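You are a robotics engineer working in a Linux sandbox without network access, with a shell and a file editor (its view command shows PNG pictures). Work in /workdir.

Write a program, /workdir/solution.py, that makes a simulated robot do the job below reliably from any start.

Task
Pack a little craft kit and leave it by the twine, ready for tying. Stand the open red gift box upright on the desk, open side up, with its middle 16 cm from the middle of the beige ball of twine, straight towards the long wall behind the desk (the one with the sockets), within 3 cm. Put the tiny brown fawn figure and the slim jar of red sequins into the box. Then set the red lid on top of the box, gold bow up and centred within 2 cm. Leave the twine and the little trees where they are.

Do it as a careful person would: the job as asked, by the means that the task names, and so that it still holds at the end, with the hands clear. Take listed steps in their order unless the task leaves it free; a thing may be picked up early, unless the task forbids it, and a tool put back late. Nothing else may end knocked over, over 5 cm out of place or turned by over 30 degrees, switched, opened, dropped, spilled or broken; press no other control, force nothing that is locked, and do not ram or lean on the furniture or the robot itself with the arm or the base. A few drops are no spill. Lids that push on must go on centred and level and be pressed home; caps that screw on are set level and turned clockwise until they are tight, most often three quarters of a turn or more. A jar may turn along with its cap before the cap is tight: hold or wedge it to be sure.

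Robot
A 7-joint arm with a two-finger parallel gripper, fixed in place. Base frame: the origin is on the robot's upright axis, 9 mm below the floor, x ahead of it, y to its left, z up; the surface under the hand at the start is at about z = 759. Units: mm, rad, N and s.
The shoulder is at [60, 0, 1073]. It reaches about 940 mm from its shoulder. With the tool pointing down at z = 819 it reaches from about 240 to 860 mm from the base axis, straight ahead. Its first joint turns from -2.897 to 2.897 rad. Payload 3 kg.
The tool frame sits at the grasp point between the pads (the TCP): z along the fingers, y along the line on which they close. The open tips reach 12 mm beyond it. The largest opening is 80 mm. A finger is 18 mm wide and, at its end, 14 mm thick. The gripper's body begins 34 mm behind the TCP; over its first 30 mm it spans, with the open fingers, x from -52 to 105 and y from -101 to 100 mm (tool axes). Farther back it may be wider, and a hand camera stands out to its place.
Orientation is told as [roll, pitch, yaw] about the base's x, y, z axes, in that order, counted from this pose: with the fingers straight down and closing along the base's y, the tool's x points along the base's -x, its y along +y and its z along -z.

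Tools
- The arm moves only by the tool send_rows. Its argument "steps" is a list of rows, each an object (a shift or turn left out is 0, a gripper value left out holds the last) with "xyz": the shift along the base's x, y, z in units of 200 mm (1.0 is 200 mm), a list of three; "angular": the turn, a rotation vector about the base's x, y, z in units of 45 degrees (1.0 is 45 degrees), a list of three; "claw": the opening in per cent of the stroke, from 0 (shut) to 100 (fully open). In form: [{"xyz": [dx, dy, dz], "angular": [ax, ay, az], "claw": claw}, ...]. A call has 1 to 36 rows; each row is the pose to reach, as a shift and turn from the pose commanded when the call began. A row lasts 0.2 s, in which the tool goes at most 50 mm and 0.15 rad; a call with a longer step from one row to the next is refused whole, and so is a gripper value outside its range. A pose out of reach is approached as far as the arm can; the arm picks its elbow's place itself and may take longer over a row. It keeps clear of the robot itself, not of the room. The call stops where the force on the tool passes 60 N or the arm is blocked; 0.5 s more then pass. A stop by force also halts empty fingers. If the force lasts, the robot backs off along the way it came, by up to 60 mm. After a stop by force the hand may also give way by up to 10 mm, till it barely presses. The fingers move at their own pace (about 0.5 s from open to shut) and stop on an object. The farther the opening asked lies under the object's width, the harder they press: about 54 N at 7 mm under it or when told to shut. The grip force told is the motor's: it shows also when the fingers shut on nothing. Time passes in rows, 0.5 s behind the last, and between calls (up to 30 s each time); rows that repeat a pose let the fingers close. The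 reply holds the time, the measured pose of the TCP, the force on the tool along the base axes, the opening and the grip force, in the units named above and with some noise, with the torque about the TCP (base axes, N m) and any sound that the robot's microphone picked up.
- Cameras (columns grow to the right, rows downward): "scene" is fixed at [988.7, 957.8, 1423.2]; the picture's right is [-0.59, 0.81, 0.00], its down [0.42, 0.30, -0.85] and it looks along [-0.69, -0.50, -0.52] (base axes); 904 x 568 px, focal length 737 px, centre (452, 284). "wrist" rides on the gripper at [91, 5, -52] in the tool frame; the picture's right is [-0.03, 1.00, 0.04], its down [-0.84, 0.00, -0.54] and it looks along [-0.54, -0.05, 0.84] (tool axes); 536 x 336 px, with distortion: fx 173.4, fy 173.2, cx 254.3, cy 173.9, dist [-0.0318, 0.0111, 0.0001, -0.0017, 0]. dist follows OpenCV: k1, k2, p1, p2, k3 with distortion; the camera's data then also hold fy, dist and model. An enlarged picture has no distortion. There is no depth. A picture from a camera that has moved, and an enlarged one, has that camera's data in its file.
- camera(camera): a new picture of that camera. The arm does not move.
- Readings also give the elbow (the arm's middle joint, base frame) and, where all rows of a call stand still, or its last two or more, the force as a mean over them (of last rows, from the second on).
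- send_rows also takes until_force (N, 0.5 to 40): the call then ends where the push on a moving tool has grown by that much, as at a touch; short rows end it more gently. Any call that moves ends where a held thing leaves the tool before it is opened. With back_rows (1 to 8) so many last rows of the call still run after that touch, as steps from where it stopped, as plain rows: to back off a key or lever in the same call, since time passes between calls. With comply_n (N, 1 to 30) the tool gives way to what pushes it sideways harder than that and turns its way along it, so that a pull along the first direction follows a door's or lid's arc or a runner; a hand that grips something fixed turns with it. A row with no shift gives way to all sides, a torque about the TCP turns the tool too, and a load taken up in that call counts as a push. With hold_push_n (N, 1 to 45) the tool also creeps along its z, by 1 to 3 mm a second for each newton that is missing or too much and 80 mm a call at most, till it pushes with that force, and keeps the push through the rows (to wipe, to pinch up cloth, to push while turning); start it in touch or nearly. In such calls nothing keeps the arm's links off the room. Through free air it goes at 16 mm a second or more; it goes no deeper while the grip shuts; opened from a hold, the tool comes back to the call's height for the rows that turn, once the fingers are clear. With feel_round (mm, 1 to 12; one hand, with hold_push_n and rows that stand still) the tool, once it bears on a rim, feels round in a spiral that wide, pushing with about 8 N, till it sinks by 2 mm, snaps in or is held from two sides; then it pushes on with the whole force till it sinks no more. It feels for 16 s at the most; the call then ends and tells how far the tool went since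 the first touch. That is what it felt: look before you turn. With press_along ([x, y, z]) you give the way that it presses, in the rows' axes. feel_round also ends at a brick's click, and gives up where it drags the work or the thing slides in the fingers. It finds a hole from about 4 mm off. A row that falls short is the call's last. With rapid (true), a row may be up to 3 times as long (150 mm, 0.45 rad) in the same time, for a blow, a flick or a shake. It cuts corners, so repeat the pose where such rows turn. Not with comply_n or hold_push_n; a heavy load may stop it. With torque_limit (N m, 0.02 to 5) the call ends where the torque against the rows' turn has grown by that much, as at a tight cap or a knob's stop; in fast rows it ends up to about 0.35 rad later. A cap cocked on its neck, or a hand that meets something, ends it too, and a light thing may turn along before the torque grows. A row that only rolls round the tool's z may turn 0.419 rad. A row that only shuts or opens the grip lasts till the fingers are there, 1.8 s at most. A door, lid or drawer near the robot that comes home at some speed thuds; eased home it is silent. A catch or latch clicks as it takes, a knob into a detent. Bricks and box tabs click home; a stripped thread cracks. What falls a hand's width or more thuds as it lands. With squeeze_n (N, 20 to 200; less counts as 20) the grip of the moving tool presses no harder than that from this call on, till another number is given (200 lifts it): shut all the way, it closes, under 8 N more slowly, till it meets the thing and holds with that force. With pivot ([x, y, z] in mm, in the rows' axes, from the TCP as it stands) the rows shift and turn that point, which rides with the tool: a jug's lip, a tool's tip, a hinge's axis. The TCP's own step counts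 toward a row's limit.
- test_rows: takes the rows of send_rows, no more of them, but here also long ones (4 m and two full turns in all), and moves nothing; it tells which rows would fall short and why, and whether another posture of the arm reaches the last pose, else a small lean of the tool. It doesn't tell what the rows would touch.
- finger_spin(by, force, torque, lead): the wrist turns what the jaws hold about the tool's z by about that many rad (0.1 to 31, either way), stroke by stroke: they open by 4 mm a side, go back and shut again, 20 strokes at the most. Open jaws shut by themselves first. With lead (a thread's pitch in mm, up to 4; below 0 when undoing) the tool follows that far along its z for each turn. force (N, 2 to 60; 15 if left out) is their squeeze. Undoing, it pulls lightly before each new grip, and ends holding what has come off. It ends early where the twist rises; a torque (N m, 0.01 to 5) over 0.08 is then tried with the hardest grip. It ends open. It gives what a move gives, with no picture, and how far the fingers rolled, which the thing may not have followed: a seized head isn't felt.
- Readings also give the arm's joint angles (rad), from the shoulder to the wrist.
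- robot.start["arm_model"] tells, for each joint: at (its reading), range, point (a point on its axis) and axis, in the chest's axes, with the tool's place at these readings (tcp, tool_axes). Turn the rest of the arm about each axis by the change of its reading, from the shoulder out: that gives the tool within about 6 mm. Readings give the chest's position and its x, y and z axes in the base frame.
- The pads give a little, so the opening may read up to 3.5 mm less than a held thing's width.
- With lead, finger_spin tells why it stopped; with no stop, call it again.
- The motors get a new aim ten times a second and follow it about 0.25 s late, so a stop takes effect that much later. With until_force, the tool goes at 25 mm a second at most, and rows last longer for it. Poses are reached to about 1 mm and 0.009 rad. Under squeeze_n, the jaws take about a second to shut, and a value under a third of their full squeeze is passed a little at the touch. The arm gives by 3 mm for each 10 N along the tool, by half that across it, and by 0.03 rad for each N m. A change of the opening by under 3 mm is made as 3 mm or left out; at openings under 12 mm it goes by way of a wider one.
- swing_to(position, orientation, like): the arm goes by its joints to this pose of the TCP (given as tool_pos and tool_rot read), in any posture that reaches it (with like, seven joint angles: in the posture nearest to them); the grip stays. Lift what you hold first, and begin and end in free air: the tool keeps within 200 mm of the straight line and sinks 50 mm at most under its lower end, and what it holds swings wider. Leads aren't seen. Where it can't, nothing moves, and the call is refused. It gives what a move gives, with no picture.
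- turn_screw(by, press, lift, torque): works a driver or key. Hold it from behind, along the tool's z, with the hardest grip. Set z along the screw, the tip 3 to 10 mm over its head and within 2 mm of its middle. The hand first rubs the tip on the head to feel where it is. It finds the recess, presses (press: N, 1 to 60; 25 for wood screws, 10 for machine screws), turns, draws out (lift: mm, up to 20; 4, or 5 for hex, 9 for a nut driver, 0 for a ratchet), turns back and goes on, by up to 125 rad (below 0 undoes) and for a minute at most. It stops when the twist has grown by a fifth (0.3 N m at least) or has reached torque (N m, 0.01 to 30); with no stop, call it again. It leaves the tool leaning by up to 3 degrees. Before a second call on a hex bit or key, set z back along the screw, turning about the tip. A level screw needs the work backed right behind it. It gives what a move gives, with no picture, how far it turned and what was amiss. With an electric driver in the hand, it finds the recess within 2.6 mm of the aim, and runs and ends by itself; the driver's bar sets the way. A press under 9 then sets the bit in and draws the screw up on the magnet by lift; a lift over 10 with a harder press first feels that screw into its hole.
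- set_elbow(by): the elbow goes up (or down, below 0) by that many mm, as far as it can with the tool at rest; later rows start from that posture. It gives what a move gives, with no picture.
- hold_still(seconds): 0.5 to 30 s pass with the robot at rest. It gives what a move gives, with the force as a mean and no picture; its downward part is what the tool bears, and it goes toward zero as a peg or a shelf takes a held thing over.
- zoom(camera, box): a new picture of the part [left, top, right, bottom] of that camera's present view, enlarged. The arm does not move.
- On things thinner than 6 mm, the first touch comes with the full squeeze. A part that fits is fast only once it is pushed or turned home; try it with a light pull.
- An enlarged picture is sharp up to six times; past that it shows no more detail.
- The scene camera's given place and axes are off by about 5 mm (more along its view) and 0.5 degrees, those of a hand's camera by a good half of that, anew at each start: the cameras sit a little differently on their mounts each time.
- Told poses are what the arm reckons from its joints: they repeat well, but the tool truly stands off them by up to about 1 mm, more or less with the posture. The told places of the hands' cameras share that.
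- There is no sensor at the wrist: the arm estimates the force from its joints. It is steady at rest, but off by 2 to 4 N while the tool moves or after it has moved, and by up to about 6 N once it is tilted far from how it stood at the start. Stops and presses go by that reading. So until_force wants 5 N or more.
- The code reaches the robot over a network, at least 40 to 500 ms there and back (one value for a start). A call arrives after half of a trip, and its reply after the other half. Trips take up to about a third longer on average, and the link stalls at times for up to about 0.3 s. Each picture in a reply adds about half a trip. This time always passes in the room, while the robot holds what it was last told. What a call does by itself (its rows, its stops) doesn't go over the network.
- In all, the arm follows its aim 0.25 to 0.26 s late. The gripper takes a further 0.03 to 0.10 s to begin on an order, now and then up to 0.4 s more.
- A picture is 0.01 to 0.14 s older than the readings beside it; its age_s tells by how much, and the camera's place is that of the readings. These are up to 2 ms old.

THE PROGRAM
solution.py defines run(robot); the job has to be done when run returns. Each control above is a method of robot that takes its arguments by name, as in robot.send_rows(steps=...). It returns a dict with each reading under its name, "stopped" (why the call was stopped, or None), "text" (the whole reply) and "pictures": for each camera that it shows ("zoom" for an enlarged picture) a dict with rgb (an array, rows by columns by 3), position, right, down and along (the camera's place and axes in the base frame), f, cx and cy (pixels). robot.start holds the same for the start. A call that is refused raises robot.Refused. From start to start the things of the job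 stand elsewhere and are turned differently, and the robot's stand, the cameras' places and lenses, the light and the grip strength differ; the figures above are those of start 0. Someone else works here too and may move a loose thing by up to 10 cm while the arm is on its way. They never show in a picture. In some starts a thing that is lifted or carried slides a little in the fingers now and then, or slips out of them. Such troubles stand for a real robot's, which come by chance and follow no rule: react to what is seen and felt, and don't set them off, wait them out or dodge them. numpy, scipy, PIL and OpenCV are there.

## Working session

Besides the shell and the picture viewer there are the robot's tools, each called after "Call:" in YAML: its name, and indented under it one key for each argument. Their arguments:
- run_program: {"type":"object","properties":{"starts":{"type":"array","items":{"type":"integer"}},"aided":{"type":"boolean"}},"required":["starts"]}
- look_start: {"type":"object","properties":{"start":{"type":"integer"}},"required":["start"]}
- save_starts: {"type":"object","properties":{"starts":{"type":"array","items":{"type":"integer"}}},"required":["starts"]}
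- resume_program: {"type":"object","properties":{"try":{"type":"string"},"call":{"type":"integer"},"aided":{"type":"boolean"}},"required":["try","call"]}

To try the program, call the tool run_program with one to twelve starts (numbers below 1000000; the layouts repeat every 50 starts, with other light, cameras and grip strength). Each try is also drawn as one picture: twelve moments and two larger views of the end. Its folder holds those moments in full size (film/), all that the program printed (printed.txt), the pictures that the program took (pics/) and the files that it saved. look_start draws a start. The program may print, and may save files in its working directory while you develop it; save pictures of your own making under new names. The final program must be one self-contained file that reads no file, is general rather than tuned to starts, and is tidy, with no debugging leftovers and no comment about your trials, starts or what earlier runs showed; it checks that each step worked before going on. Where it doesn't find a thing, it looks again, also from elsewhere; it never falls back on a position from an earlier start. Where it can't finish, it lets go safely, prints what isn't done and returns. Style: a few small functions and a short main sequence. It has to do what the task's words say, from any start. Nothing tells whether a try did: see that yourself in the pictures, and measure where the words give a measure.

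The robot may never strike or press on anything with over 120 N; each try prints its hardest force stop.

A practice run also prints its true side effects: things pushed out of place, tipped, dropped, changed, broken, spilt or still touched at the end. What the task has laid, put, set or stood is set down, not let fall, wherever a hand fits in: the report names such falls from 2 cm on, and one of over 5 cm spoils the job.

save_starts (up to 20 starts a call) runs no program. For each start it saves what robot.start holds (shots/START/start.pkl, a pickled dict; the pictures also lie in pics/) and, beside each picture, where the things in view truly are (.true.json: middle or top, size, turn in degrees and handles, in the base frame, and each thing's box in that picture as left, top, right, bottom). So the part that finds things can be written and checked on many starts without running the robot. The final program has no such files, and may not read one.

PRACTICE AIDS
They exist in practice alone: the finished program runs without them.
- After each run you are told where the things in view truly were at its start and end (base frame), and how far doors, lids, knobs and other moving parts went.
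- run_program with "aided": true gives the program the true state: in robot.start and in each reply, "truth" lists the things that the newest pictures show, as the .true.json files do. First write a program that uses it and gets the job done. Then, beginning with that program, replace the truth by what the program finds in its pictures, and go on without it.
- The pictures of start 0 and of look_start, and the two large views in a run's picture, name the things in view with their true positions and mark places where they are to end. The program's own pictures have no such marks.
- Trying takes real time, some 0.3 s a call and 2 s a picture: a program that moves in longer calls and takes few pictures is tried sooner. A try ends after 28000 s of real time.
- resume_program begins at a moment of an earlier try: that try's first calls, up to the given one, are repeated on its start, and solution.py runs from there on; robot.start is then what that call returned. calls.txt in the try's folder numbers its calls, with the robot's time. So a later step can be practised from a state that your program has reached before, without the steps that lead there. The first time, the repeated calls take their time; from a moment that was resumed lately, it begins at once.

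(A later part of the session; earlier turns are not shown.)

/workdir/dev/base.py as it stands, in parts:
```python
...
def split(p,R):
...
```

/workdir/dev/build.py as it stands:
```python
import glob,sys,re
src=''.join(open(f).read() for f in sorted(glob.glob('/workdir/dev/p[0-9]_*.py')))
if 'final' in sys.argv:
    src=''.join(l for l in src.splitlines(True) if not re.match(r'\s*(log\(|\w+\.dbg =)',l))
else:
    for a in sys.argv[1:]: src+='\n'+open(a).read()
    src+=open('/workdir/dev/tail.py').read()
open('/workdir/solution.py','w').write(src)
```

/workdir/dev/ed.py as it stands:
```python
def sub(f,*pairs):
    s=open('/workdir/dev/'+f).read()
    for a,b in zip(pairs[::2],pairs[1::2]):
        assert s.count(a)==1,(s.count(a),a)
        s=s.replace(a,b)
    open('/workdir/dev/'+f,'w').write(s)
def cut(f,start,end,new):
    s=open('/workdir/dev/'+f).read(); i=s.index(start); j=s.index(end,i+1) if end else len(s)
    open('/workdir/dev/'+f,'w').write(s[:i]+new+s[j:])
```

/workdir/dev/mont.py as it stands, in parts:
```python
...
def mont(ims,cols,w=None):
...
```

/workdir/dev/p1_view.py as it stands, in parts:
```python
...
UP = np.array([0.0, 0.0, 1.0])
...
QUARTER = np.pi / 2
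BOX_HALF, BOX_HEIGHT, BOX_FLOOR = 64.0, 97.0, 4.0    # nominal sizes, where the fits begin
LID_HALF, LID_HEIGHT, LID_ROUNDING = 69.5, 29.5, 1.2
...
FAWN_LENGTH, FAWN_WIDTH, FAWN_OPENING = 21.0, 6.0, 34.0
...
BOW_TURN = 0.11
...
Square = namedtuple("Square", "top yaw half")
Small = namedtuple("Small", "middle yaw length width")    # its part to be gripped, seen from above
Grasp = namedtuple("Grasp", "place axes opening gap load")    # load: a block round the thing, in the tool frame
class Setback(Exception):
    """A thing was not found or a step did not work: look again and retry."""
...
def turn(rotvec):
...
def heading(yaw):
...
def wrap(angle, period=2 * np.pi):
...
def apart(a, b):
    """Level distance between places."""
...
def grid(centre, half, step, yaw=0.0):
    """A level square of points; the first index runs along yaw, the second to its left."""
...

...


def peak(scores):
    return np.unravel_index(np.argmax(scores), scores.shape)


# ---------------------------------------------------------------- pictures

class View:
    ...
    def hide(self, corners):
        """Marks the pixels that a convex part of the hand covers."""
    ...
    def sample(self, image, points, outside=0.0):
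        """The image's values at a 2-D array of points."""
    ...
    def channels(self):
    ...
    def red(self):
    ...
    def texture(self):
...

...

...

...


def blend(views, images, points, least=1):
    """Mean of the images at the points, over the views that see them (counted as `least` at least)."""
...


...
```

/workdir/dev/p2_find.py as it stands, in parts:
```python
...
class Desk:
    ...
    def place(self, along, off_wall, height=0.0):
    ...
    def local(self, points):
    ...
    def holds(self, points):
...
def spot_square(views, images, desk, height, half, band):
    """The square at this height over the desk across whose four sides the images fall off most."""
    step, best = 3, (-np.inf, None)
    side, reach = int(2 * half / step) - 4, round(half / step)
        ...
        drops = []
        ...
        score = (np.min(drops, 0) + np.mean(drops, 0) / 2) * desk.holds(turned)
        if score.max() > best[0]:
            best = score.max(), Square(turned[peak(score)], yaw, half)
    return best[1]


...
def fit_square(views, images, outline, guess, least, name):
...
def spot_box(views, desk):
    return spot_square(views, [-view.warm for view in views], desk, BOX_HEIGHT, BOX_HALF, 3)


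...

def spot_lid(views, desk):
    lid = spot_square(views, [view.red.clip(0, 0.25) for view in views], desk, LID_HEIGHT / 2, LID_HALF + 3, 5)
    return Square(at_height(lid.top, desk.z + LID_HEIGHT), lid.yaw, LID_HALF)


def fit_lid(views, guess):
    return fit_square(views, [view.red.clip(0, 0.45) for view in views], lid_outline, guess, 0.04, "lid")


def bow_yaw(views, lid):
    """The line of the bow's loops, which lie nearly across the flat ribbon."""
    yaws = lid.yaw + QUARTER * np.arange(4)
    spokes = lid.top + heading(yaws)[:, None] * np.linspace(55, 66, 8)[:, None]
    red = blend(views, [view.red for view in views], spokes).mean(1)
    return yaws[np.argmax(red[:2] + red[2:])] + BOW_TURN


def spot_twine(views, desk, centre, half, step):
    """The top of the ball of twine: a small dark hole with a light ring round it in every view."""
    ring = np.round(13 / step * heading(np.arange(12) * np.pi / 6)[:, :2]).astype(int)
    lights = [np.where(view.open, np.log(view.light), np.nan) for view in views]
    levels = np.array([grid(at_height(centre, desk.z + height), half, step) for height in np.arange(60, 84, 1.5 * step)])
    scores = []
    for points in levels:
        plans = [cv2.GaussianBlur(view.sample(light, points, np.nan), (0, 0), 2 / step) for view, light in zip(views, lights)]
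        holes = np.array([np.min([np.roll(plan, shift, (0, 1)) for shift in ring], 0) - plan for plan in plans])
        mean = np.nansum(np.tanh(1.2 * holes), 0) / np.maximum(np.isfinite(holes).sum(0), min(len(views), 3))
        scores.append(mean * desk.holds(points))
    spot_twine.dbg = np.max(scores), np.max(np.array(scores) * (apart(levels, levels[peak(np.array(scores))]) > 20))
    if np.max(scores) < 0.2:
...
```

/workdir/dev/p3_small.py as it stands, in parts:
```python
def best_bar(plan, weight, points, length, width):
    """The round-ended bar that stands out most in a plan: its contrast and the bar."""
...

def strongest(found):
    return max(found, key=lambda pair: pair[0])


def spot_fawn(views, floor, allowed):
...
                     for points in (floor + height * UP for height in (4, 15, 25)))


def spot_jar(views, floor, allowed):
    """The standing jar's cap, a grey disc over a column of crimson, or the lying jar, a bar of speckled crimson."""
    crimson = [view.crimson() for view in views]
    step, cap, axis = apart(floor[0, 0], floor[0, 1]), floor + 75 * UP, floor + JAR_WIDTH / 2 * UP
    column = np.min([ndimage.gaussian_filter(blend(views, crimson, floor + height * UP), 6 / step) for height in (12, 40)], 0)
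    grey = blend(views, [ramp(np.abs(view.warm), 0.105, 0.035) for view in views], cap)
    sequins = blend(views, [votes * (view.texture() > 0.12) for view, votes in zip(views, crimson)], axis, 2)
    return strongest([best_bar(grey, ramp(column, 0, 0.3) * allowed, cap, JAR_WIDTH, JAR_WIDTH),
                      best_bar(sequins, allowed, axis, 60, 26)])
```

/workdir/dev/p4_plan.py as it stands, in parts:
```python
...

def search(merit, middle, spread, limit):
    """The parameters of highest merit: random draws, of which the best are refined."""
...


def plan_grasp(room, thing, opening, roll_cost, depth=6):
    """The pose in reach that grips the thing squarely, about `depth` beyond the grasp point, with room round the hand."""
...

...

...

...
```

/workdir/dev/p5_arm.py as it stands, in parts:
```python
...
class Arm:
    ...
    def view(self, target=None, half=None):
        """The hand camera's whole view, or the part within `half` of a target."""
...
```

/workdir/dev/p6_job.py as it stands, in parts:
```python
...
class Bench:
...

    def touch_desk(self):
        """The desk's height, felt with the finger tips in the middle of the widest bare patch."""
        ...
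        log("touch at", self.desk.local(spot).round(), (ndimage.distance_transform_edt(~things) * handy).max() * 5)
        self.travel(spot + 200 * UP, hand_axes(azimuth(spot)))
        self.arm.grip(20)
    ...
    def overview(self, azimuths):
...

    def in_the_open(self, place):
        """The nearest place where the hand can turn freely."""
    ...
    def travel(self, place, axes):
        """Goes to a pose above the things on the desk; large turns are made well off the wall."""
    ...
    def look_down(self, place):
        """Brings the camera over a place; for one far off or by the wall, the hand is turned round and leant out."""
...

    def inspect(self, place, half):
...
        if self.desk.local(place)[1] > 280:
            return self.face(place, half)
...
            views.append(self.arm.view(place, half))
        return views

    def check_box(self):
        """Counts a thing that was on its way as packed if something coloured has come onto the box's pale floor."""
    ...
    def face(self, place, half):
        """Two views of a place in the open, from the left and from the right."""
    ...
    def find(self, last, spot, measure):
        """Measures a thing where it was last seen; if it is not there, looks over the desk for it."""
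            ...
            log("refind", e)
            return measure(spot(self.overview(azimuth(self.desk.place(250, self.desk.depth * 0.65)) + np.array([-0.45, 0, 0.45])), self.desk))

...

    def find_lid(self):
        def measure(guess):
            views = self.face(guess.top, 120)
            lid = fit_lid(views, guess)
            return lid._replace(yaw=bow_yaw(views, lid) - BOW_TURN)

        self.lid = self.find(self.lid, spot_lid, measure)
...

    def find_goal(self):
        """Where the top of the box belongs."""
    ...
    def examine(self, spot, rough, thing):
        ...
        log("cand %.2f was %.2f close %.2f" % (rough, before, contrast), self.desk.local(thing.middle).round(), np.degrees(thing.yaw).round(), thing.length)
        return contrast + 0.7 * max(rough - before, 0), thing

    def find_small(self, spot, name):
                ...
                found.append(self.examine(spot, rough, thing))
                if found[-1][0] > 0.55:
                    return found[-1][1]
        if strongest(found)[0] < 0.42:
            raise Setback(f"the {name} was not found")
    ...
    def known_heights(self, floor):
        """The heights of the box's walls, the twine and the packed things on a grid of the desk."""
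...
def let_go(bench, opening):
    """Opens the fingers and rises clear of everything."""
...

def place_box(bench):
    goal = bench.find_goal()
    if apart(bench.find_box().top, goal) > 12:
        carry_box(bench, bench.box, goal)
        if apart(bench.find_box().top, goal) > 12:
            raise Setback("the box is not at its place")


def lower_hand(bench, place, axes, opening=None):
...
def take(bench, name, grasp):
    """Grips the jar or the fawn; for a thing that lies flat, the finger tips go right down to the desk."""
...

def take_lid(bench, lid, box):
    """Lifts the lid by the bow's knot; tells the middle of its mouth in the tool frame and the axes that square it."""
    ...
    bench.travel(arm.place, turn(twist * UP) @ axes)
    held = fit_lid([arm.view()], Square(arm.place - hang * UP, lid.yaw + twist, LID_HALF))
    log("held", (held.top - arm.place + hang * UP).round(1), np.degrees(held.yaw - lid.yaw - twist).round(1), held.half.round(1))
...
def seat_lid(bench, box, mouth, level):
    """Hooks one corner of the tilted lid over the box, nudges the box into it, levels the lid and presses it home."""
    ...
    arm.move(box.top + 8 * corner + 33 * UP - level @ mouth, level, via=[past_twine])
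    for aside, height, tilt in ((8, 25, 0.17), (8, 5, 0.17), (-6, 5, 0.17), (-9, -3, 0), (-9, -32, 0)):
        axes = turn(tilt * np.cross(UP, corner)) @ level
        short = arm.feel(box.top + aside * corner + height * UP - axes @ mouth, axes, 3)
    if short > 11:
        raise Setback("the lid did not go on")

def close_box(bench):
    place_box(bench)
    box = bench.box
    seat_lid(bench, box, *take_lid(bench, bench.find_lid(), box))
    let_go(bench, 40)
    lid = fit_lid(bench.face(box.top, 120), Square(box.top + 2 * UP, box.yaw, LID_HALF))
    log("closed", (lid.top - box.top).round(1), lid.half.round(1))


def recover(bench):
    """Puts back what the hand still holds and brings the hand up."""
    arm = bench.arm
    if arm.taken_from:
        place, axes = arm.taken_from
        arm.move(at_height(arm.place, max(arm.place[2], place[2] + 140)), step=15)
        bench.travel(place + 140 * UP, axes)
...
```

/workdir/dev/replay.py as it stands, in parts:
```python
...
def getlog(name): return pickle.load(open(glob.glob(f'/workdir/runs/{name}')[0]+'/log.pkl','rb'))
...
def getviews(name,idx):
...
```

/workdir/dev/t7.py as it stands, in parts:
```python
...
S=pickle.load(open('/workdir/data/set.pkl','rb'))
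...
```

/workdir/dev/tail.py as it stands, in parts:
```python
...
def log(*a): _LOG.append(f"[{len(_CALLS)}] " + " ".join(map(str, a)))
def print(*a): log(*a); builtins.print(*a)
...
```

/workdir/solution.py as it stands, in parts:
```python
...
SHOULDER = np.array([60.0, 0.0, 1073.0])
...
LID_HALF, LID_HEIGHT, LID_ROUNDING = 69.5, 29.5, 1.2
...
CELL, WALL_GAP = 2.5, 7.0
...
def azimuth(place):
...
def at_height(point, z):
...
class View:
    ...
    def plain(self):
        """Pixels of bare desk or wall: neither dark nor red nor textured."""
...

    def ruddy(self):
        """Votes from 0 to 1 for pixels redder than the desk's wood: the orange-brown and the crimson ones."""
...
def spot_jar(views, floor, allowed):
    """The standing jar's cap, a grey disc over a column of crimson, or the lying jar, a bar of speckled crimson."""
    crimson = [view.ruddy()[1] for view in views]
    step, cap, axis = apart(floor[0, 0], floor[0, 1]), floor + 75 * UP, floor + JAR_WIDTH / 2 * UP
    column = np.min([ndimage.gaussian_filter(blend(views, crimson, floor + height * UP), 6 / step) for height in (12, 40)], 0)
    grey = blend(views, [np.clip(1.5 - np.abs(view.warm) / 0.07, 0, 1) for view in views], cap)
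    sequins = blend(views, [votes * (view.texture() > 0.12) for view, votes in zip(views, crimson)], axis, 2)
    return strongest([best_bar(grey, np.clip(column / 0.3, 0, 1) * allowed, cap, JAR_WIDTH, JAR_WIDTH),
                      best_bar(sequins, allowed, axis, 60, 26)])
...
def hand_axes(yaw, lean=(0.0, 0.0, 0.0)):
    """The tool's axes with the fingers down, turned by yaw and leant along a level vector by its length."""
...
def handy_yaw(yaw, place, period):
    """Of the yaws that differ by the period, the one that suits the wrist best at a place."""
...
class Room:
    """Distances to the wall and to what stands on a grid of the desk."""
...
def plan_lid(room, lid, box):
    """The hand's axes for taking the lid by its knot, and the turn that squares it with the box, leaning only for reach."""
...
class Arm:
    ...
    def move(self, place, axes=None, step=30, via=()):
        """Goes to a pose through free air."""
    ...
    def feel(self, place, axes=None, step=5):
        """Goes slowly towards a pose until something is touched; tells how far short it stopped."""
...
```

View /tmp/a.png

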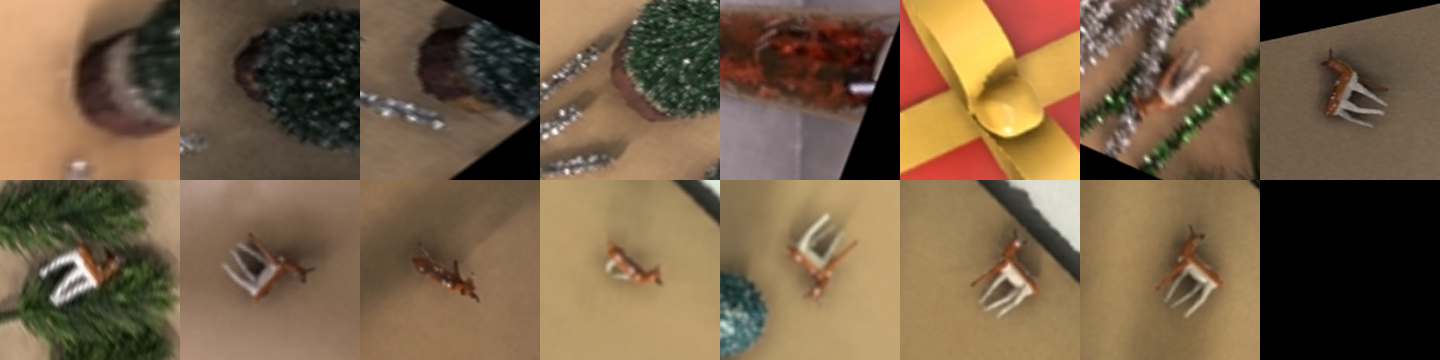

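```bash
cd /workdir/dev; cat > /tmp/e.py <<'E'
from ed import *
cut('p1_view.py','    def ruddy(self):','def blend(','''    def tint(self):
        """How much redder and how much yellower than the desk's wood the pixels are, as log ratios."""
        r, g, b = np.log(np.array(self.channels()) + 8)
        wood = self.open & (r - b > 0.25) & (r > g) & (g - b > 0.5 * (r - g))
        return [ratio - np.median(ratio[wood] if wood.any() else ratio) for ratio in (r - g, g - b)]

    def tawny(self):
        """Votes from 0 to 1 for the orange-brown pixels that are no part of something large and red."""
        redder, yellower = self.tint()
        _, labels, boxes, _ = cv2.connectedComponentsWithStats(cv2.dilate(np.uint8(redder > 0.13), np.ones((5, 5))))
        small = (labels == 0) | (boxes[:, 2:4].max(1) < 0.2 * self.f)[labels]
        muted = (cv2.dilate(redder, np.ones((7, 7))) < 0.65) & (yellower - redder < 0.4)
        return ramp(redder, 0.06, 0.16) * ramp(yellower, -0.2, -0.08) * ramp(redder + yellower, 0.06, 0.2) * small * muted

    def crimson(self):
        return ramp(self.red, 0.04, 0.1) * (self.tint()[0] > 0)


''')
sub('p1_view.py','def peak(scores):','''def ramp(value, none, full):
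    return np.clip((value - none) / (full - none), 0, 1)


def peak(scores):''')
cut('p3_small.py','def spot_fawn','def spot_jar','''def spot_fawn(views, floor, allowed):
    """The fawn's body, lying, standing or on top of something: a short tawny bar."""
    tawny = [view.tawny() for view in views]
    return strongest(best_bar(blend(views, tawny, points, 2), allowed, points, FAWN_LENGTH, FAWN_WIDTH)
                     for points in (floor + height * UP for height in (4, 15, 25)))


''')
sub('p3_small.py','view.ruddy()[1]','view.crimson()','np.clip(1.5 - np.abs(view.warm) / 0.07, 0, 1)','ramp(np.abs(view.warm), 0.105, 0.035)','np.clip(column / 0.3, 0, 1)','ramp(column, 0, 0.3)')
cut('p6_job.py','    def inspect(','    def check_box','''    def inspect(self, place, half):
        """Enlarged views of a place; near the wall, from the nearest lookout and halfway to the next two."""
        if self.desk.local(place)[1] > 280:
            return self.face(place, half)
        views, stands = [], sorted((self.desk.place(*at) for at in self.LOOKOUTS), key=lambda stand: apart(stand, place))
        for stand in stands[2::-1]:
            self.look_down((stand + stands[0]) / 2)
            views.append(self.arm.view(place, half))
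        return views

''')
E
PYTHONPATH=$PYTHONPATH:. python3 /tmp/e.py; OMP_NUM_THREADS=1 python3 t7.py f > /tmp/o1 & OMP_NUM_THREADS=1 python3 t7.py j > /tmp/o2; wait; cat /tmp/o1 /tmp/o2
```

```text
start11 [ 27. 235.  14.] rough 0.53 decoy 0.09 [233. 632.  25.] close 0.39 [  2.   4. -10.] 17 2.8s
start11 [ 59. 496.  14.] rough 0.29 decoy 0.07 [359. 150.   4.] close 0.60 [0. 2. 1.] 69 2.8s
start11 [208. 346.   8.] rough 0.18 decoy 0.09 [  5. 836.  25.] close 0.43 [-0. -3. -4.] 138 2.7s
start16 [23. 96. 14.] rough 0.42 decoy 0.10 [157. 128.   4.] close 0.59 [-1.  3.  1.] 109 2.5s
start16 [ 98. 538.   4.] rough 0.32 decoy 0.09 [201. 114.   4.] close 0.52 [-0. -5.  0.] 172 2.8s
start16 [253. 254.  14.] rough 0.22 decoy 0.12 [201. 114.   4.] close 0.46 [-3.  3.  1.] 40 2.6s
start17 [325. 102.  13.] rough 0.43 decoy 0.13 [423. 444.  15.] close 0.57 [2. 2. 2.] 92 2.6s
start17 [206. 647.   4.] rough 0.29 decoy 0.13 [423. 444.  15.] close 0.44 [-3.  4.  0.] 57 2.7s
start17 [227. 568.   4.] rough 0.27 decoy 0.13 [423. 444.  15.] close 0.45 [-3.  2.  0.] 57 2.7s
start9 [229.  38.  14.] rough 0.35 decoy 0.11 [525. 410.   4.] close 0.57 [ 2. -2.  1.] 63 2.7s
start15 [284.  35.  15.] rough 0.13 decoy 0.08 [409. 154.   4.] close 0.50 [-1.  2.  0.] 52 1.7s
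start15 [262.  68.   4.] rough 0.11 decoy 0.08 [373. 464.  25.] close 0.30 [-0.  0.  0.] 40 2.0s
start8 [252.  15.   4.] rough 0.21 decoy 0.09 [277. 440.   4.] close 0.45 [-2.  4.  0.] 138 1.9s
start8 [203.  36.   4.] rough 0.20 decoy 0.10 [375. 456.   4.] close 0.45 [-3.  4.  0.] 143 1.9s
start8 [165.  67.   4.] rough 0.24 decoy 0.11 [515. 376.  25.] close 0.45 [-5. -1.  0.] 149 1.8s
027_start15 284,35:0.50 517,361:0.00 381,402:0.00 383,453:0.00 262,70:0.29 396,146:0.03 339,764:0.00 388,909:0.15 376,498:0.00 490,596:0.01 430,628:0.06 387,211:0.06 454,867:0.00 376,514:0.01 275,945:0.01
027_start8 286,41:0.57 393,147:0.02 109,288:0.11 252,15:0.45 243,460:0.00 203,36:0.45 165,67:0.45
028_start9
028_start11
028_start16
028_start17
start11 [175. 511.  15.] rough 0.60 decoy 0.50 [347. 168.  14.] close 0.77 [ 5.  8. -0.] 57 3.0s
start16 [201. 501.  16.] rough 0.55 decoy 0.47 [343. 172.  14.] close 0.74 [ 8.  2. -2.] 17 2.9s
start17 [209. 458.  15.] rough 0.67 decoy 0.46 [349. 164.  14.] close 0.68 [ 7.  2. -0.] 17 2.7s
027_start15
027_start8 349,168:0.51
028_start9 350,168:0.51
028_start11
028_start16 351,168:0.47
028_start17
```

```bash
cd /workdir/dev; cat > t8.py <<'E'
from t7 import *
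V=[S[3]['C'][0],S[7]['C'][1],S[11]['C'][0]]+getviews('027_start8',[120])+getviews('028_start9',[116,118])
ims=[]
for v in V:
    u,w=v.tint(); gold=cv2.dilate(np.uint8((w>0.25)&(w-u>0.3)),np.ones((int(.12*v.f),)*2))
    ims+=[v.rgb[...,::-1],np.dstack([128+200*w,128+0*u,128+200*u]).clip(0,255).astype(np.uint8),np.dstack([gold*120,v.crimson()*(v.texture()>.12)*255,v.crimson()*255]).astype(np.uint8)]
cv2.imwrite('/tmp/a.png',mont([np.ascontiguousarray(i) for i in ims],6,266))
E
OMP_NUM_THREADS=1 python3 t8.py
```

```text
(no output)
```

View /tmp/a.png

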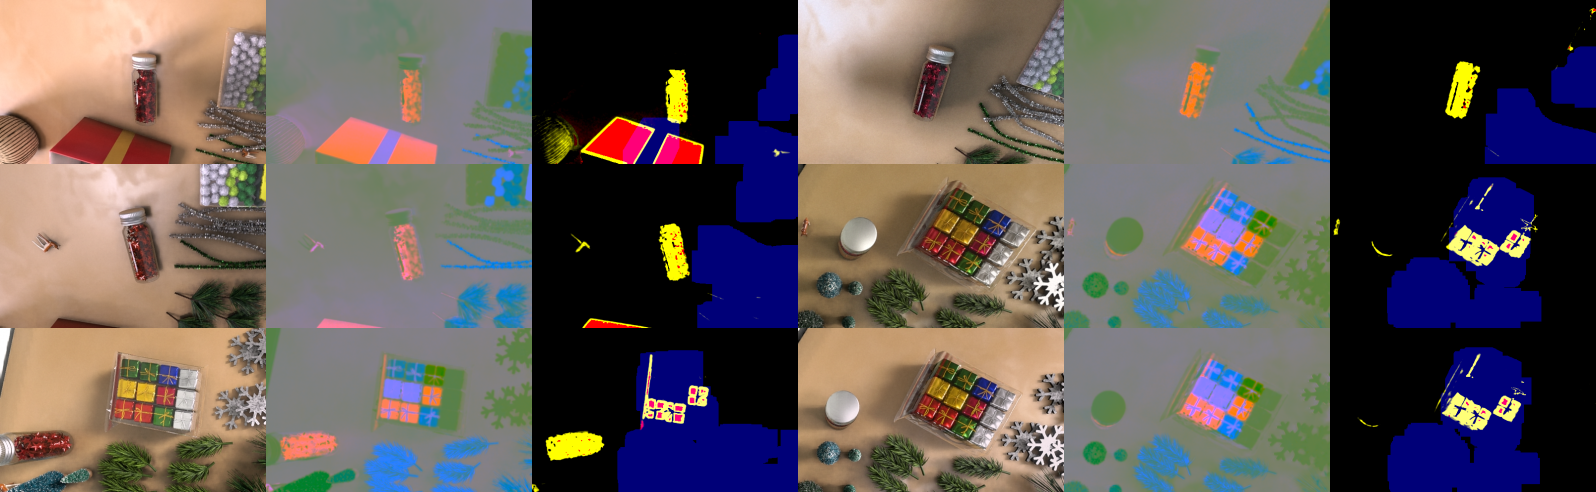

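```bash
cd /workdir/dev; cat > /tmp/e.py <<'E'
from ed import *
sub('p1_view.py','''        return ramp(self.red, 0.04, 0.1) * (self.tint()[0] > 0)
''','''        return ramp(self.red, 0.04, 0.1) * (self.tint()[0] > 0)

    def sequins(self):
        """Votes for speckled crimson with no gold near it, which the little parcels have."""
        redder, yellower = self.tint()
        gold = ndimage.maximum_filter((yellower > 0.25) & (np.abs(redder) < 0.1), int(0.12 * self.f))
        return self.crimson() * (self.texture() > 0.12) * ~gold
''')
sub('p3_small.py','[votes * (view.texture() > 0.12) for view, votes in zip(views, crimson)]','[view.sequins() for view in views]')
E
PYTHONPATH=$PYTHONPATH:. python3 /tmp/e.py; OMP_NUM_THREADS=1 python3 t7.py j; grep -h cand ../runs/028*/log.txt | sed 's/  */ /g' | tr '\n' ';'; grep -h -E "rim|gain|lift" ../runs/028*/log.txt | sed 's/  */ /g' | tr '\n' ';'
```

```text
start11 [175. 511.  15.] rough 0.60 decoy 0.37 [ 11. 702.  14.] close 0.76 [ 4.  6. -0.] 57 3.1s
start16 [201. 501.  16.] rough 0.55 decoy 0.40 [339. 174.  14.] close 0.74 [ 8.  2. -2.] 17 3.3s
start17 [209. 458.  15.] rough 0.67 decoy 0.41 [ 29. 804.  14.] close 0.68 [ 7.  2. -0.] 17 3.5s
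027_start15
027_start8 349,168:0.22
028_start9 350,168:0.14
028_start11
028_start16 351,168:0.08
028_start17
[118] cand 0.56 was 0.57 close 0.76 [296. 104. 75.] 0.0 29.0;[116] cand 0.53 was 0.53 close 0.47 [351. 168. 14.] 97.0 60;[126] cand 0.42 was 0.45 close 0.66 [299. 106. 75.] 0.0 29.0;[118] cand 0.51 was 0.48 close 0.70 [294. 84. 75.] 0.0 29.0;[118] cand 0.52 was 0.52 close 0.51 [350. 168. 14.] 97.0 60;[128] cand 0.48 was 0.48 close 0.71 [291. 88. 75.] 0.0 29.0;[118] lift 25;[129] rim [30 25 24 0];[139] gain [258 426];[126] lift 45;[137] rim [30 6 30 30];[147] gain [391 0];[118] lift 25;[129] rim [30 16 24 11];[139] gain [ 0 218];[128] lift 25;[139] rim [30 26 30 19];[149] gain [186 318];
```

```bash
cd /workdir/dev; cat > /tmp/g.py <<'E'
def blend(views,images,points,least=1):
    return np.sort([v.sample(i*v.open,points) for v,i in zip(views,images)],0)[-2:].mean(0)
for x in S:
    for v in x['V']: v.hide(np.array([x['box'].top+68*1.414*heading(x['box'].yaw+QUARTER*(k+.5))-h*UP for k in range(4) for h in (0,97)])) if ((x['box'].top-v.eye)@v.axes[2]>110) else 0
E
OMP_NUM_THREADS=1 python3 t7.py f /tmp/g.py | cut -c1-70 | head -15
```

```text
start11 [ 27. 235.  14.] rough 0.53 decoy 0.09 [319. 602.   4.] close 
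start11 [ 59. 496.  14.] rough 0.30 decoy 0.08 [301. 416.   4.] close 
start11 [208. 346.   8.] rough 0.20 decoy 0.09 [  5. 836.  25.] close 
start16 [23. 96. 14.] rough 0.42 decoy 0.10 [157. 128.   4.] close 0.5
start16 [ 98. 538.   4.] rough 0.32 decoy 0.09 [201. 114.   4.] close 
start16 [253. 254.  14.] rough 0.22 decoy 0.12 [201. 114.   4.] close 
start17 [325. 102.  13.] rough 0.43 decoy 0.11 [107. 884.   4.] close 
start17 [206. 647.   4.] rough 0.29 decoy 0.09 [107. 884.   4.] close 
start17 [227. 568.   4.] rough 0.27 decoy 0.11 [101. 874.  15.] close 
start9 [229.  38.  14.] rough 0.35 decoy 0.15 [231. 426.   4.] close 0
start15 [284.  35.  15.] rough 0.13 decoy 0.20 [381. 464.  15.] close 
start15 [262.  68.   4.] rough 0.11 decoy 0.21 [381. 464.  15.] close 
start8 [252.  15.   4.] rough 0.21 decoy 0.08 [349. 442.   4.] close 0
start8 [203.  36.   4.] rough 0.20 decoy 0.09 [357. 442.   4.] close 0
start8 [165.  67.   4.] rough 0.25 decoy 0.11 [515. 376.  25.] close 0
```

```bash
cd /workdir/dev; cat > t8.py <<'E'
from t7 import *
for k in (0,4,8,12,14,16):
    x=S[k]; d=x['desk']; out=[]
    for loc in [(100,135),(155,120),(200,110),(250,95),(360,160),(100,270)]:
        P=grid(d.place(*loc),45,1.5); V=[v for v in x['V'] if v.f>200]
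        out.append(sorted(best_bar(v.sample(v.tawny()*v.open,P),(apart(P,d.place(*loc))<30)&(apart(P,x['c'])>30),P,21,6)[0] for v in V)[-3:])
    print(x['name'],*np.round(out,2))
E
OMP_NUM_THREADS=1 python3 t8.py
```

```text
028_start11 [0.   0.08 0.36] [0.09 0.12 0.16] [0.12 0.13 0.17] [0.   0.02 0.03] [0.07 0.24 0.36] [0.   0.   0.12]
028_start16 [0.02 0.13 0.28] [0.01 0.12 0.36] [0.01 0.02 0.17] [0. 0. 0.] [0.   0.01 0.02] [0.01 0.01 0.03]
028_start17 [0.   0.04 0.39] [0.   0.06 0.19] [0.02 0.03 0.15] [0. 0. 0.] [0.   0.   0.29] [0.   0.02 0.13]
028_start9 [0.02 0.07 0.25] [0.   0.01 0.07] [0.02 0.09 0.38] [0.   0.   0.06] [0. 0. 0.] [0.02 0.05 0.16]
027_start15 [0.   0.   0.19] [0.   0.   0.07] [0.   0.17 0.31] [0. 0. 0.] [0.   0.   0.05] [0.03 0.03 0.05]
027_start8 [0.   0.01 0.34] [0.01 0.07 0.08] [0.   0.28 0.44] [0. 0. 0.] [0.   0.01 0.01] [0.08 0.15 0.17]
```

```bash
cd /workdir/dev; cat > /tmp/e.py <<'E'
from ed import *
sub('p1_view.py','''    def sequins(self):
        """Votes for speckled crimson with no gold near it, which the little parcels have."""
        redder, yellower = self.tint()
        gold = ndimage.maximum_filter((yellower > 0.25) & (np.abs(redder) < 0.1), int(0.12 * self.f))
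        return self.crimson() * (self.texture() > 0.12) * ~gold
''','''    def gold(self):
        redder, yellower = self.tint()
        return (yellower > 0.22) & (np.abs(redder) < 0.12)

    def sequins(self):
        """Votes for speckled crimson with no gold near it, which the little parcels have."""
        return self.crimson() * (self.texture() > 0.12) * ~ndimage.maximum_filter(self.gold(), int(0.12 * self.f))
''')
sub('p6_job.py','return contrast + 0.7 * max(rough - before, 0), thing','return contrast + 0.15 * (before < 0.4 * rough), thing','found[-1][0] > 0.55','found[-1][0] > 0.47','strongest(found)[0] < 0.42','strongest(found)[0] < 0.39')
E
PYTHONPATH=$PYTHONPATH:. python3 /tmp/e.py; cat > t8.py <<'E'
from replay import *
import re
ims=[]
for name in ['021_start1','021_start2','021_start4','021_start6','026_start13','027_start8']:
    t=open(f'/workdir/runs/{name}/log.txt').read(); i,p,y=re.findall(r'\[(\d+)\] lid \[(.*)\] (\S+)',t)[-1]; i=int(i); p=np.array(list(map(float,p.split()))); y=np.radians(float(y))
    V=getviews(name,range(i-3,i+1))[-2:]; P=grid(p,90,1,y)
    ims.append(np.dstack([blend(V,[v.rgb[...,k] for v in V],P) for k in (2,1,0)]).astype(np.uint8))
    ims.append((255*np.dstack([0*P[...,0],blend(V,[v.gold() for v in V],P),blend(V,[v.red>0.15 for v in V],P)])).astype(np.uint8))
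cv2.imwrite('/tmp/a.png',mont(ims,6,240))
E
OMP_NUM_THREADS=1 python3 t8.py
```

```text
(no output)
```

View /tmp/a.png

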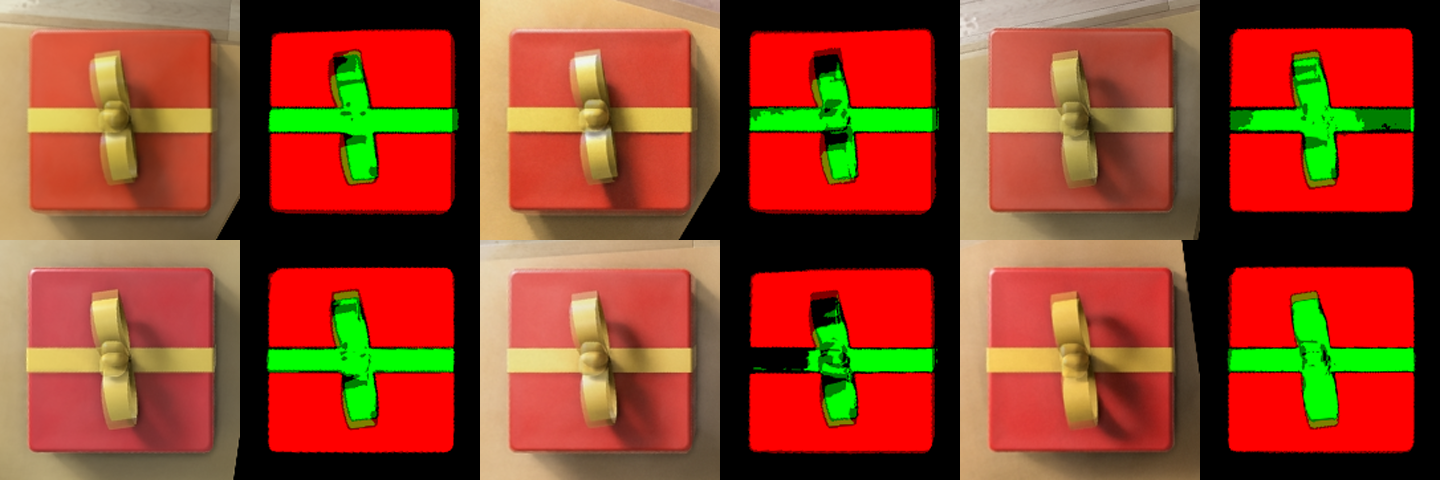

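```bash
cd /workdir/dev; cat > /tmp/e.py <<'E'
from ed import *
sub('p1_view.py','Small = namedtuple(','Lid = namedtuple("Lid", "top yaw tilt")    # yaw: across the flat ribbon; tilt: a level rotation vector\nSmall = namedtuple(')
s=open('p4_plan.py').read(); srch=s[s.index('def search('):s.index('def plan_grasp')]
sub('p4_plan.py',srch,'')
sub('p3_small.py','''def strongest(found):
    return max(found, key=lambda pair: pair[0])


''','')
sub('p1_view.py','# ---------------------------------------------------------------- pictures','''def strongest(found):
    return max(found, key=lambda pair: pair[0])


'''+srch+'# ---------------------------------------------------------------- pictures')
sub('p2_find.py','''images fall off most."""
    step, best = 3, (-np.inf, None)''','''images fall off most, with that fall."""
    step, found = 3, []''','''        if score.max() > best[0]:
            best = score.max(), Square(turned[peak(score)], yaw, half)
    return best[1]''','''        found.append((score.max(), Square(turned[peak(score)], yaw, half)))
    return strongest(found)''','BOX_HEIGHT, BOX_HALF, 3)','BOX_HEIGHT, BOX_HALF, 3)[1]')
cut('p2_find.py','def spot_lid','def spot_twine','''def spot_lid(views, desk):
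    red = [view.red.clip(0, 0.25) for view in views]
    return strongest(spot_square(views, red, desk, height, LID_HALF + 3, 5) for height in (15, 55, 95))[1]


def fit_lid(views, guess):
    """The lid's top, level or not: a red square on which the ribbon and the bow make a cross."""
    points = grid(np.zeros(3), 66, 4).reshape(-1, 3)
    cross = (np.abs(points[:, 0]) < 8) | (np.abs(points[:, 0]) < 48) & (np.abs(points @ heading(BOW_TURN + QUARTER)) < 11)
    weights = np.where(cross, -1 / cross.sum(), 1 / np.sum(~cross))
    red = [cv2.GaussianBlur(ramp(view.red, 0.02, 0.18), (0, 0), 3) for view in views]

    def merit(choices):
        axes = turn(choices[:, 4:] @ np.eye(2, 3)) @ turn(np.outer(choices[:, 3], UP))
        return blend(views, red, choices[:, None, :3] + points @ axes.transpose(0, 2, 1)) @ weights

    best = search(merit, [*guess.top, 0, 0, 0], [10, 10, 10, 0.2, 0.15, 0.15], [60, 60, 50, 4, 1, 1])
    best = search(merit, best[0], [2, 2, 3, 0.03, 0.06, 0.06], [8, 8, 16, 0.15, 0.4, 0.4])
    log("lidfit %.2f" % merit(best)[0], best[0].round(2).tolist())
    if merit(best)[0] < 0.6:
        raise Setback("the lid was not found")
    return Lid(best[0, :3], best[0, 3], np.r_[best[0, 4:], 0])


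def fit_held_lid(view, guess):
    return fit_square([view], [view.red.clip(0, 0.45)], lid_outline, guess, 0.04, "lid")


''')
E
PYTHONPATH=$PYTHONPATH:. python3 /tmp/e.py; cat > t8.py <<'E'
from replay import *
import re
for name in ['021_start1','021_start2','021_start4','021_start6','026_start13','027_start8']:
    t=open(f'/workdir/runs/{name}/log.txt').read(); i,p,y=re.findall(r'\[(\d+)\] lid \[(.*)\] (\S+)',t)[-1]; i=int(i); p=np.array(list(map(float,p.split()))); y=np.radians(float(y))
    V=getviews(name,range(i-3,i+1))[-2:]
    for off in ([0,0,-15],[30,-25,20]):
        t0=time.time(); l=fit_lid(V,Square(p+off,0,0)); print(name,l.top-p,np.degrees(wrap(l.yaw-y,np.pi)).round(1),l.tilt,'%.1fs'%(time.time()-t0))
    p=np.array(list(map(float,re.findall(r'\] box \[(.*)\]',t)[-1].split()))); n=len(getlog(name)[1]); V=getviews(name,range(n-3,n+1))[-2:]
    l=fit_lid(V,Square(p,0,0)); print(' closed',l.top-p,l.tilt,re.findall('closed.*',t))
E
OMP_NUM_THREADS=1 python3 t8.py | grep -v lidfit
```

```text
021_start1 [ 3.27  0.35 -3.23] -0.2 [-0.    0.07  0.  ] 4.6s
021_start1 [ 3.3   0.41 -3.1 ] -0.1 [-0.    0.08  0.  ] 4.8s
 closed [12.59 -6.28  2.19] [-0.02  0.08  0.  ] ['closed [ 8.  -6.   3.2] 68.44123596722886']
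021_start2 [ 3.11  0.82 -2.93] -0.1 [-0.    0.07  0.  ] 4.2s
021_start2 [ 3.08  0.69 -2.65] -0.1 [0.   0.07 0.  ] 4.3s
 closed [12.64 -6.15  2.22] [-0.02  0.07  0.  ] ['closed [ 7.9 -6.8  2.6] 69.84074947018581']
021_start4 [ 2.67  1.81 -1.12] 0.2 [-0.06  0.06  0.  ] 4.2s
021_start4 [ 2.64  1.75 -1.06] 0.3 [-0.05  0.07  0.  ] 4.2s
 closed [12.34  3.31  3.25] [-0.07  0.04  0.  ] ['closed [9.  0.3 3.6] 69.58140537824707']
021_start6 [2.48 1.95 0.21] 0.2 [-0.05  0.05  0.  ] 4.3s
021_start6 [2.44 1.89 0.3 ] 0.3 [-0.05  0.05  0.  ] 4.3s
 closed [12.22  3.05  2.34] [-0.05  0.04  0.  ] ['closed [ 8.9 -0.2  2.9] 69.8396946974991']
026_start13 [ 3.05  2.95 -2.26] 0.2 [-0.06  0.06  0.  ] 4.3s
026_start13 [ 3.2   2.94 -2.41] 0.2 [-0.06  0.06  0.  ] 4.3s
 closed [11.13  2.75  2.29] [-0.06  0.04  0.  ] ['closed [8.1 0.1 1.8] 69.9']
027_start8 [ 2.95  1.64 -0.75] 0.5 [-0.05  0.05  0.  ] 4.0s
027_start8 [ 2.96  1.68 -0.68] 0.5 [-0.06  0.06  0.  ] 4.3s
 closed [ 9.61 -0.46  5.87] [-0.05  0.05  0.  ] ['closed [10.1  0.3  2.5] 69.5']
```

```bash
cd /workdir/dev; cat > /tmp/e.py <<'E'
from ed import *
cut('p2_find.py','    points = grid(np.zeros(3), 66, 4)','    red = [cv2.Gauss','''    points = grid(np.zeros(3), 62, 4).reshape(-1, 3)
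    bow = (np.abs(points[:, 0]) < 48) & (np.abs(points[:, 1]) < 22)
    cross = (np.abs(points[:, 0]) < 8) | bow & (np.abs(points[:, 1]) < 12)
    points[bow] = points[bow] @ turn(-BOW_TURN * UP) + np.outer(np.abs(points[bow, 0]) > 16, 13 * UP)
    weights = np.where(cross, -1 / cross.sum(), 1 / np.sum(~cross))
''')
E
PYTHONPATH=$PYTHONPATH:. python3 /tmp/e.py; sed -i 's/(\[0,0,-15\],\[30,-25,20\])/([30,-25,20],)/' t8.py; OMP_NUM_THREADS=1 python3 t8.py | sed 's/\(lidfit ....\).*/\1/' | paste - -
```

```text
lidfit 0.87	021_start1 [ 1.94  0.04 -4.37] 0.6 [-0.01 -0.03  0.  ] 4.3s
lidfit 0.85	 closed [ 8.14 -6.6   3.38] [-0.03 -0.01  0.  ] ['closed [ 8.  -6.   3.2] 68.44123596722886']
lidfit 0.87	021_start2 [ 2.07  0.1  -4.25] 0.5 [ 0.01 -0.02  0.  ] 3.7s
lidfit 0.87	 closed [ 8.44 -6.73  2.94] [-0.04 -0.01  0.  ] ['closed [ 7.9 -6.8  2.6] 69.84074947018581']
lidfit 0.87	021_start4 [ 0.64  0.39 -1.6 ] 0.5 [-0.04 -0.03  0.  ] 3.8s
lidfit 0.83	 closed [9.31 0.7  3.71] [-0.03 -0.04  0.  ] ['closed [9.  0.3 3.6] 69.58140537824707']
lidfit 0.88	021_start6 [0.29 0.32 0.06] 0.3 [-0.04 -0.03  0.  ] 3.8s
lidfit 0.87	 closed [9.16 0.48 2.68] [-0.02 -0.03  0.  ] ['closed [ 8.9 -0.2  2.9] 69.8396946974991']
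lidfit 0.87	026_start13 [ 1.06  1.11 -2.57] 0.4 [-0.04 -0.03  0.  ] 3.8s
lidfit 0.86	 closed [ 8.01 -0.01  2.71] [-0.02 -0.03  0.  ] ['closed [8.1 0.1 1.8] 69.9']
lidfit 0.88	027_start8 [ 0.49  0.24 -1.49] 0.2 [-0.08 -0.04  0.  ] 3.8s
lidfit 0.87	 closed [9.93 0.88 2.84] [0.   0.05 0.  ] ['closed [10.1  0.3  2.5] 69.5']
```

```bash
cd /workdir/dev; cat > /tmp/e.py <<'E'
from ed import *
cut('p6_job.py','    def find_lid(self):','    def find_goal','''    def find_lid(self):
        self.lid = self.find(self.lid, spot_lid, lambda lid: fit_lid(self.face(lid.top, 130), lid))
        log("lid", self.lid.top.round(1), np.degrees(self.lid.yaw).round(1))
        return self.lid

''')
cut('p6_job.py','def take_lid(','    hang = ','''def grip_knot(bench, top, axes):
    """Feels down onto the bow in the middle of the lid's top and grips its knot."""
    arm, knot = bench.arm, top + 10 * axes[:, 2] * [1, 1, 0]
    bench.travel(at_height(knot, bench.desk.z + 190), axes)
    arm.grip(40)
    if not 2 < arm.feel(knot + 2 * UP, axes) < 19:
        raise Setback("the fingers missed the lid")
    arm.move(arm.place + 2 * UP)
    arm.take("lid", 30)


def lay_lid_flat(bench, lid):
    """Takes a lid that has come to lie askew and lays it on the bare desk."""
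    arm, spot = bench.arm, bench.bare_spot(bench.overview(bench.open_azimuths()))
    yaw = handy_yaw(lid.yaw + BOW_TURN, lid.top, np.pi)
    grip_knot(bench, lid.top + 20 * np.cross(lid.tilt, UP), turn(lid.tilt) @ hand_axes(yaw))
    arm.move(at_height(arm.place, bench.desk.z + 190))
    bench.travel(spot + 190 * UP, hand_axes(yaw))
    arm.feel(spot + 30 * UP)
    bench.lid = lid._replace(top=spot + LID_HEIGHT * UP)
    let_go(bench, 40)


def take_lid(bench, lid, box):
    """Lifts the lid off the desk; tells the middle of its mouth in the tool frame and the axes that square it."""
    arm, top = bench.arm, at_height(lid.top, bench.desk.z + LID_HEIGHT)
    floor = grid(at_height(top, bench.desk.z), 200, CELL)
    axes, twist = plan_lid(Room(bench.desk, floor, bench.known_heights(floor)), lid, box)
    grip_knot(bench, top, axes)
''')
sub('p6_job.py','fit_lid([arm.view()], ','fit_held_lid(arm.view(), ','(-9, -32, 0)','(-9, -36, 0)','if short > 11:','if not 3 < short < 16:')
cut('p6_job.py','def close_box(','def recover','''def close_box(bench):
    lid = bench.find_lid()
    if not lies_level(lid, bench.desk.z + LID_HEIGHT):
        lay_lid_flat(bench, lid)
    goal = place_box(bench)
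    seat_lid(bench, bench.box, *take_lid(bench, bench.find_lid(), bench.box))
    bench.lid = lid._replace(top=bench.box.top)
    let_go(bench, 40)
    lid = bench.find_lid()
    log("closed", (lid.top - goal).round(1))
    if not lies_level(lid, goal[2] + 2) or apart(lid.top, goal) > 25:
        raise Setback("the lid does not sit on the box at its place")


''')
sub('p6_job.py','''def place_box(bench):
''','''def place_box(bench):
    """Sees to it that the box stands at its place, and tells that place."""
''','''            raise Setback("the box is not at its place")
''','''            raise Setback("the box is not at its place")
    return goal
''','''self.overview(azimuth(self.desk.place(250, self.desk.depth * 0.65)) + np.array([-0.45, 0, 0.45]))''','self.overview(self.open_azimuths())',
'''    def in_the_open(self''','''    def open_azimuths(self):
        return azimuth(self.desk.place(250, 0.65 * self.desk.depth)) + np.array([-0.45, 0, 0.45])

    def in_the_open(self''')
cut('p6_job.py','    def touch_desk(','        self.travel(spot + 200','''    def bare_spot(self, views):
        """The middle of the widest bare patch of the desk within easy reach."""
        floor = grid(self.desk.place(250, self.desk.depth / 2), 480, 5)
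        inland = 5 * ndimage.distance_transform_edt(self.desk.holds(floor))
        bare = blend(views, [view.plain() & (view.warm > 0.05) for view in views], floor) > 0.55
        handy = (inland > 45) & (np.abs(apart(floor, SHOULDER) - 560) < 200)
        log("bare", (ndimage.distance_transform_edt(bare | (inland < 25)) * handy).max() * 5)
        return floor[peak(ndimage.distance_transform_edt(bare | (inland < 25)) * handy)]

    def touch_desk(self):
        """The desk's height, felt with the finger tips."""
        spot = self.bare_spot(self.wide_views)
        log("touch at", self.desk.local(spot).round())
''')
sub('p2_find.py','def fit_held_lid','''def lies_level(lid, height):
    return abs(lid.top[2] - height) < 9 and np.linalg.norm(lid.tilt) < 0.15


def fit_held_lid''')
E
PYTHONPATH=$PYTHONPATH:. python3 /tmp/e.py; python3 build.py; python3 -m pyflakes ../solution.py 2>&1 | head
```

```text
python3.13: No module named pyflakes
```

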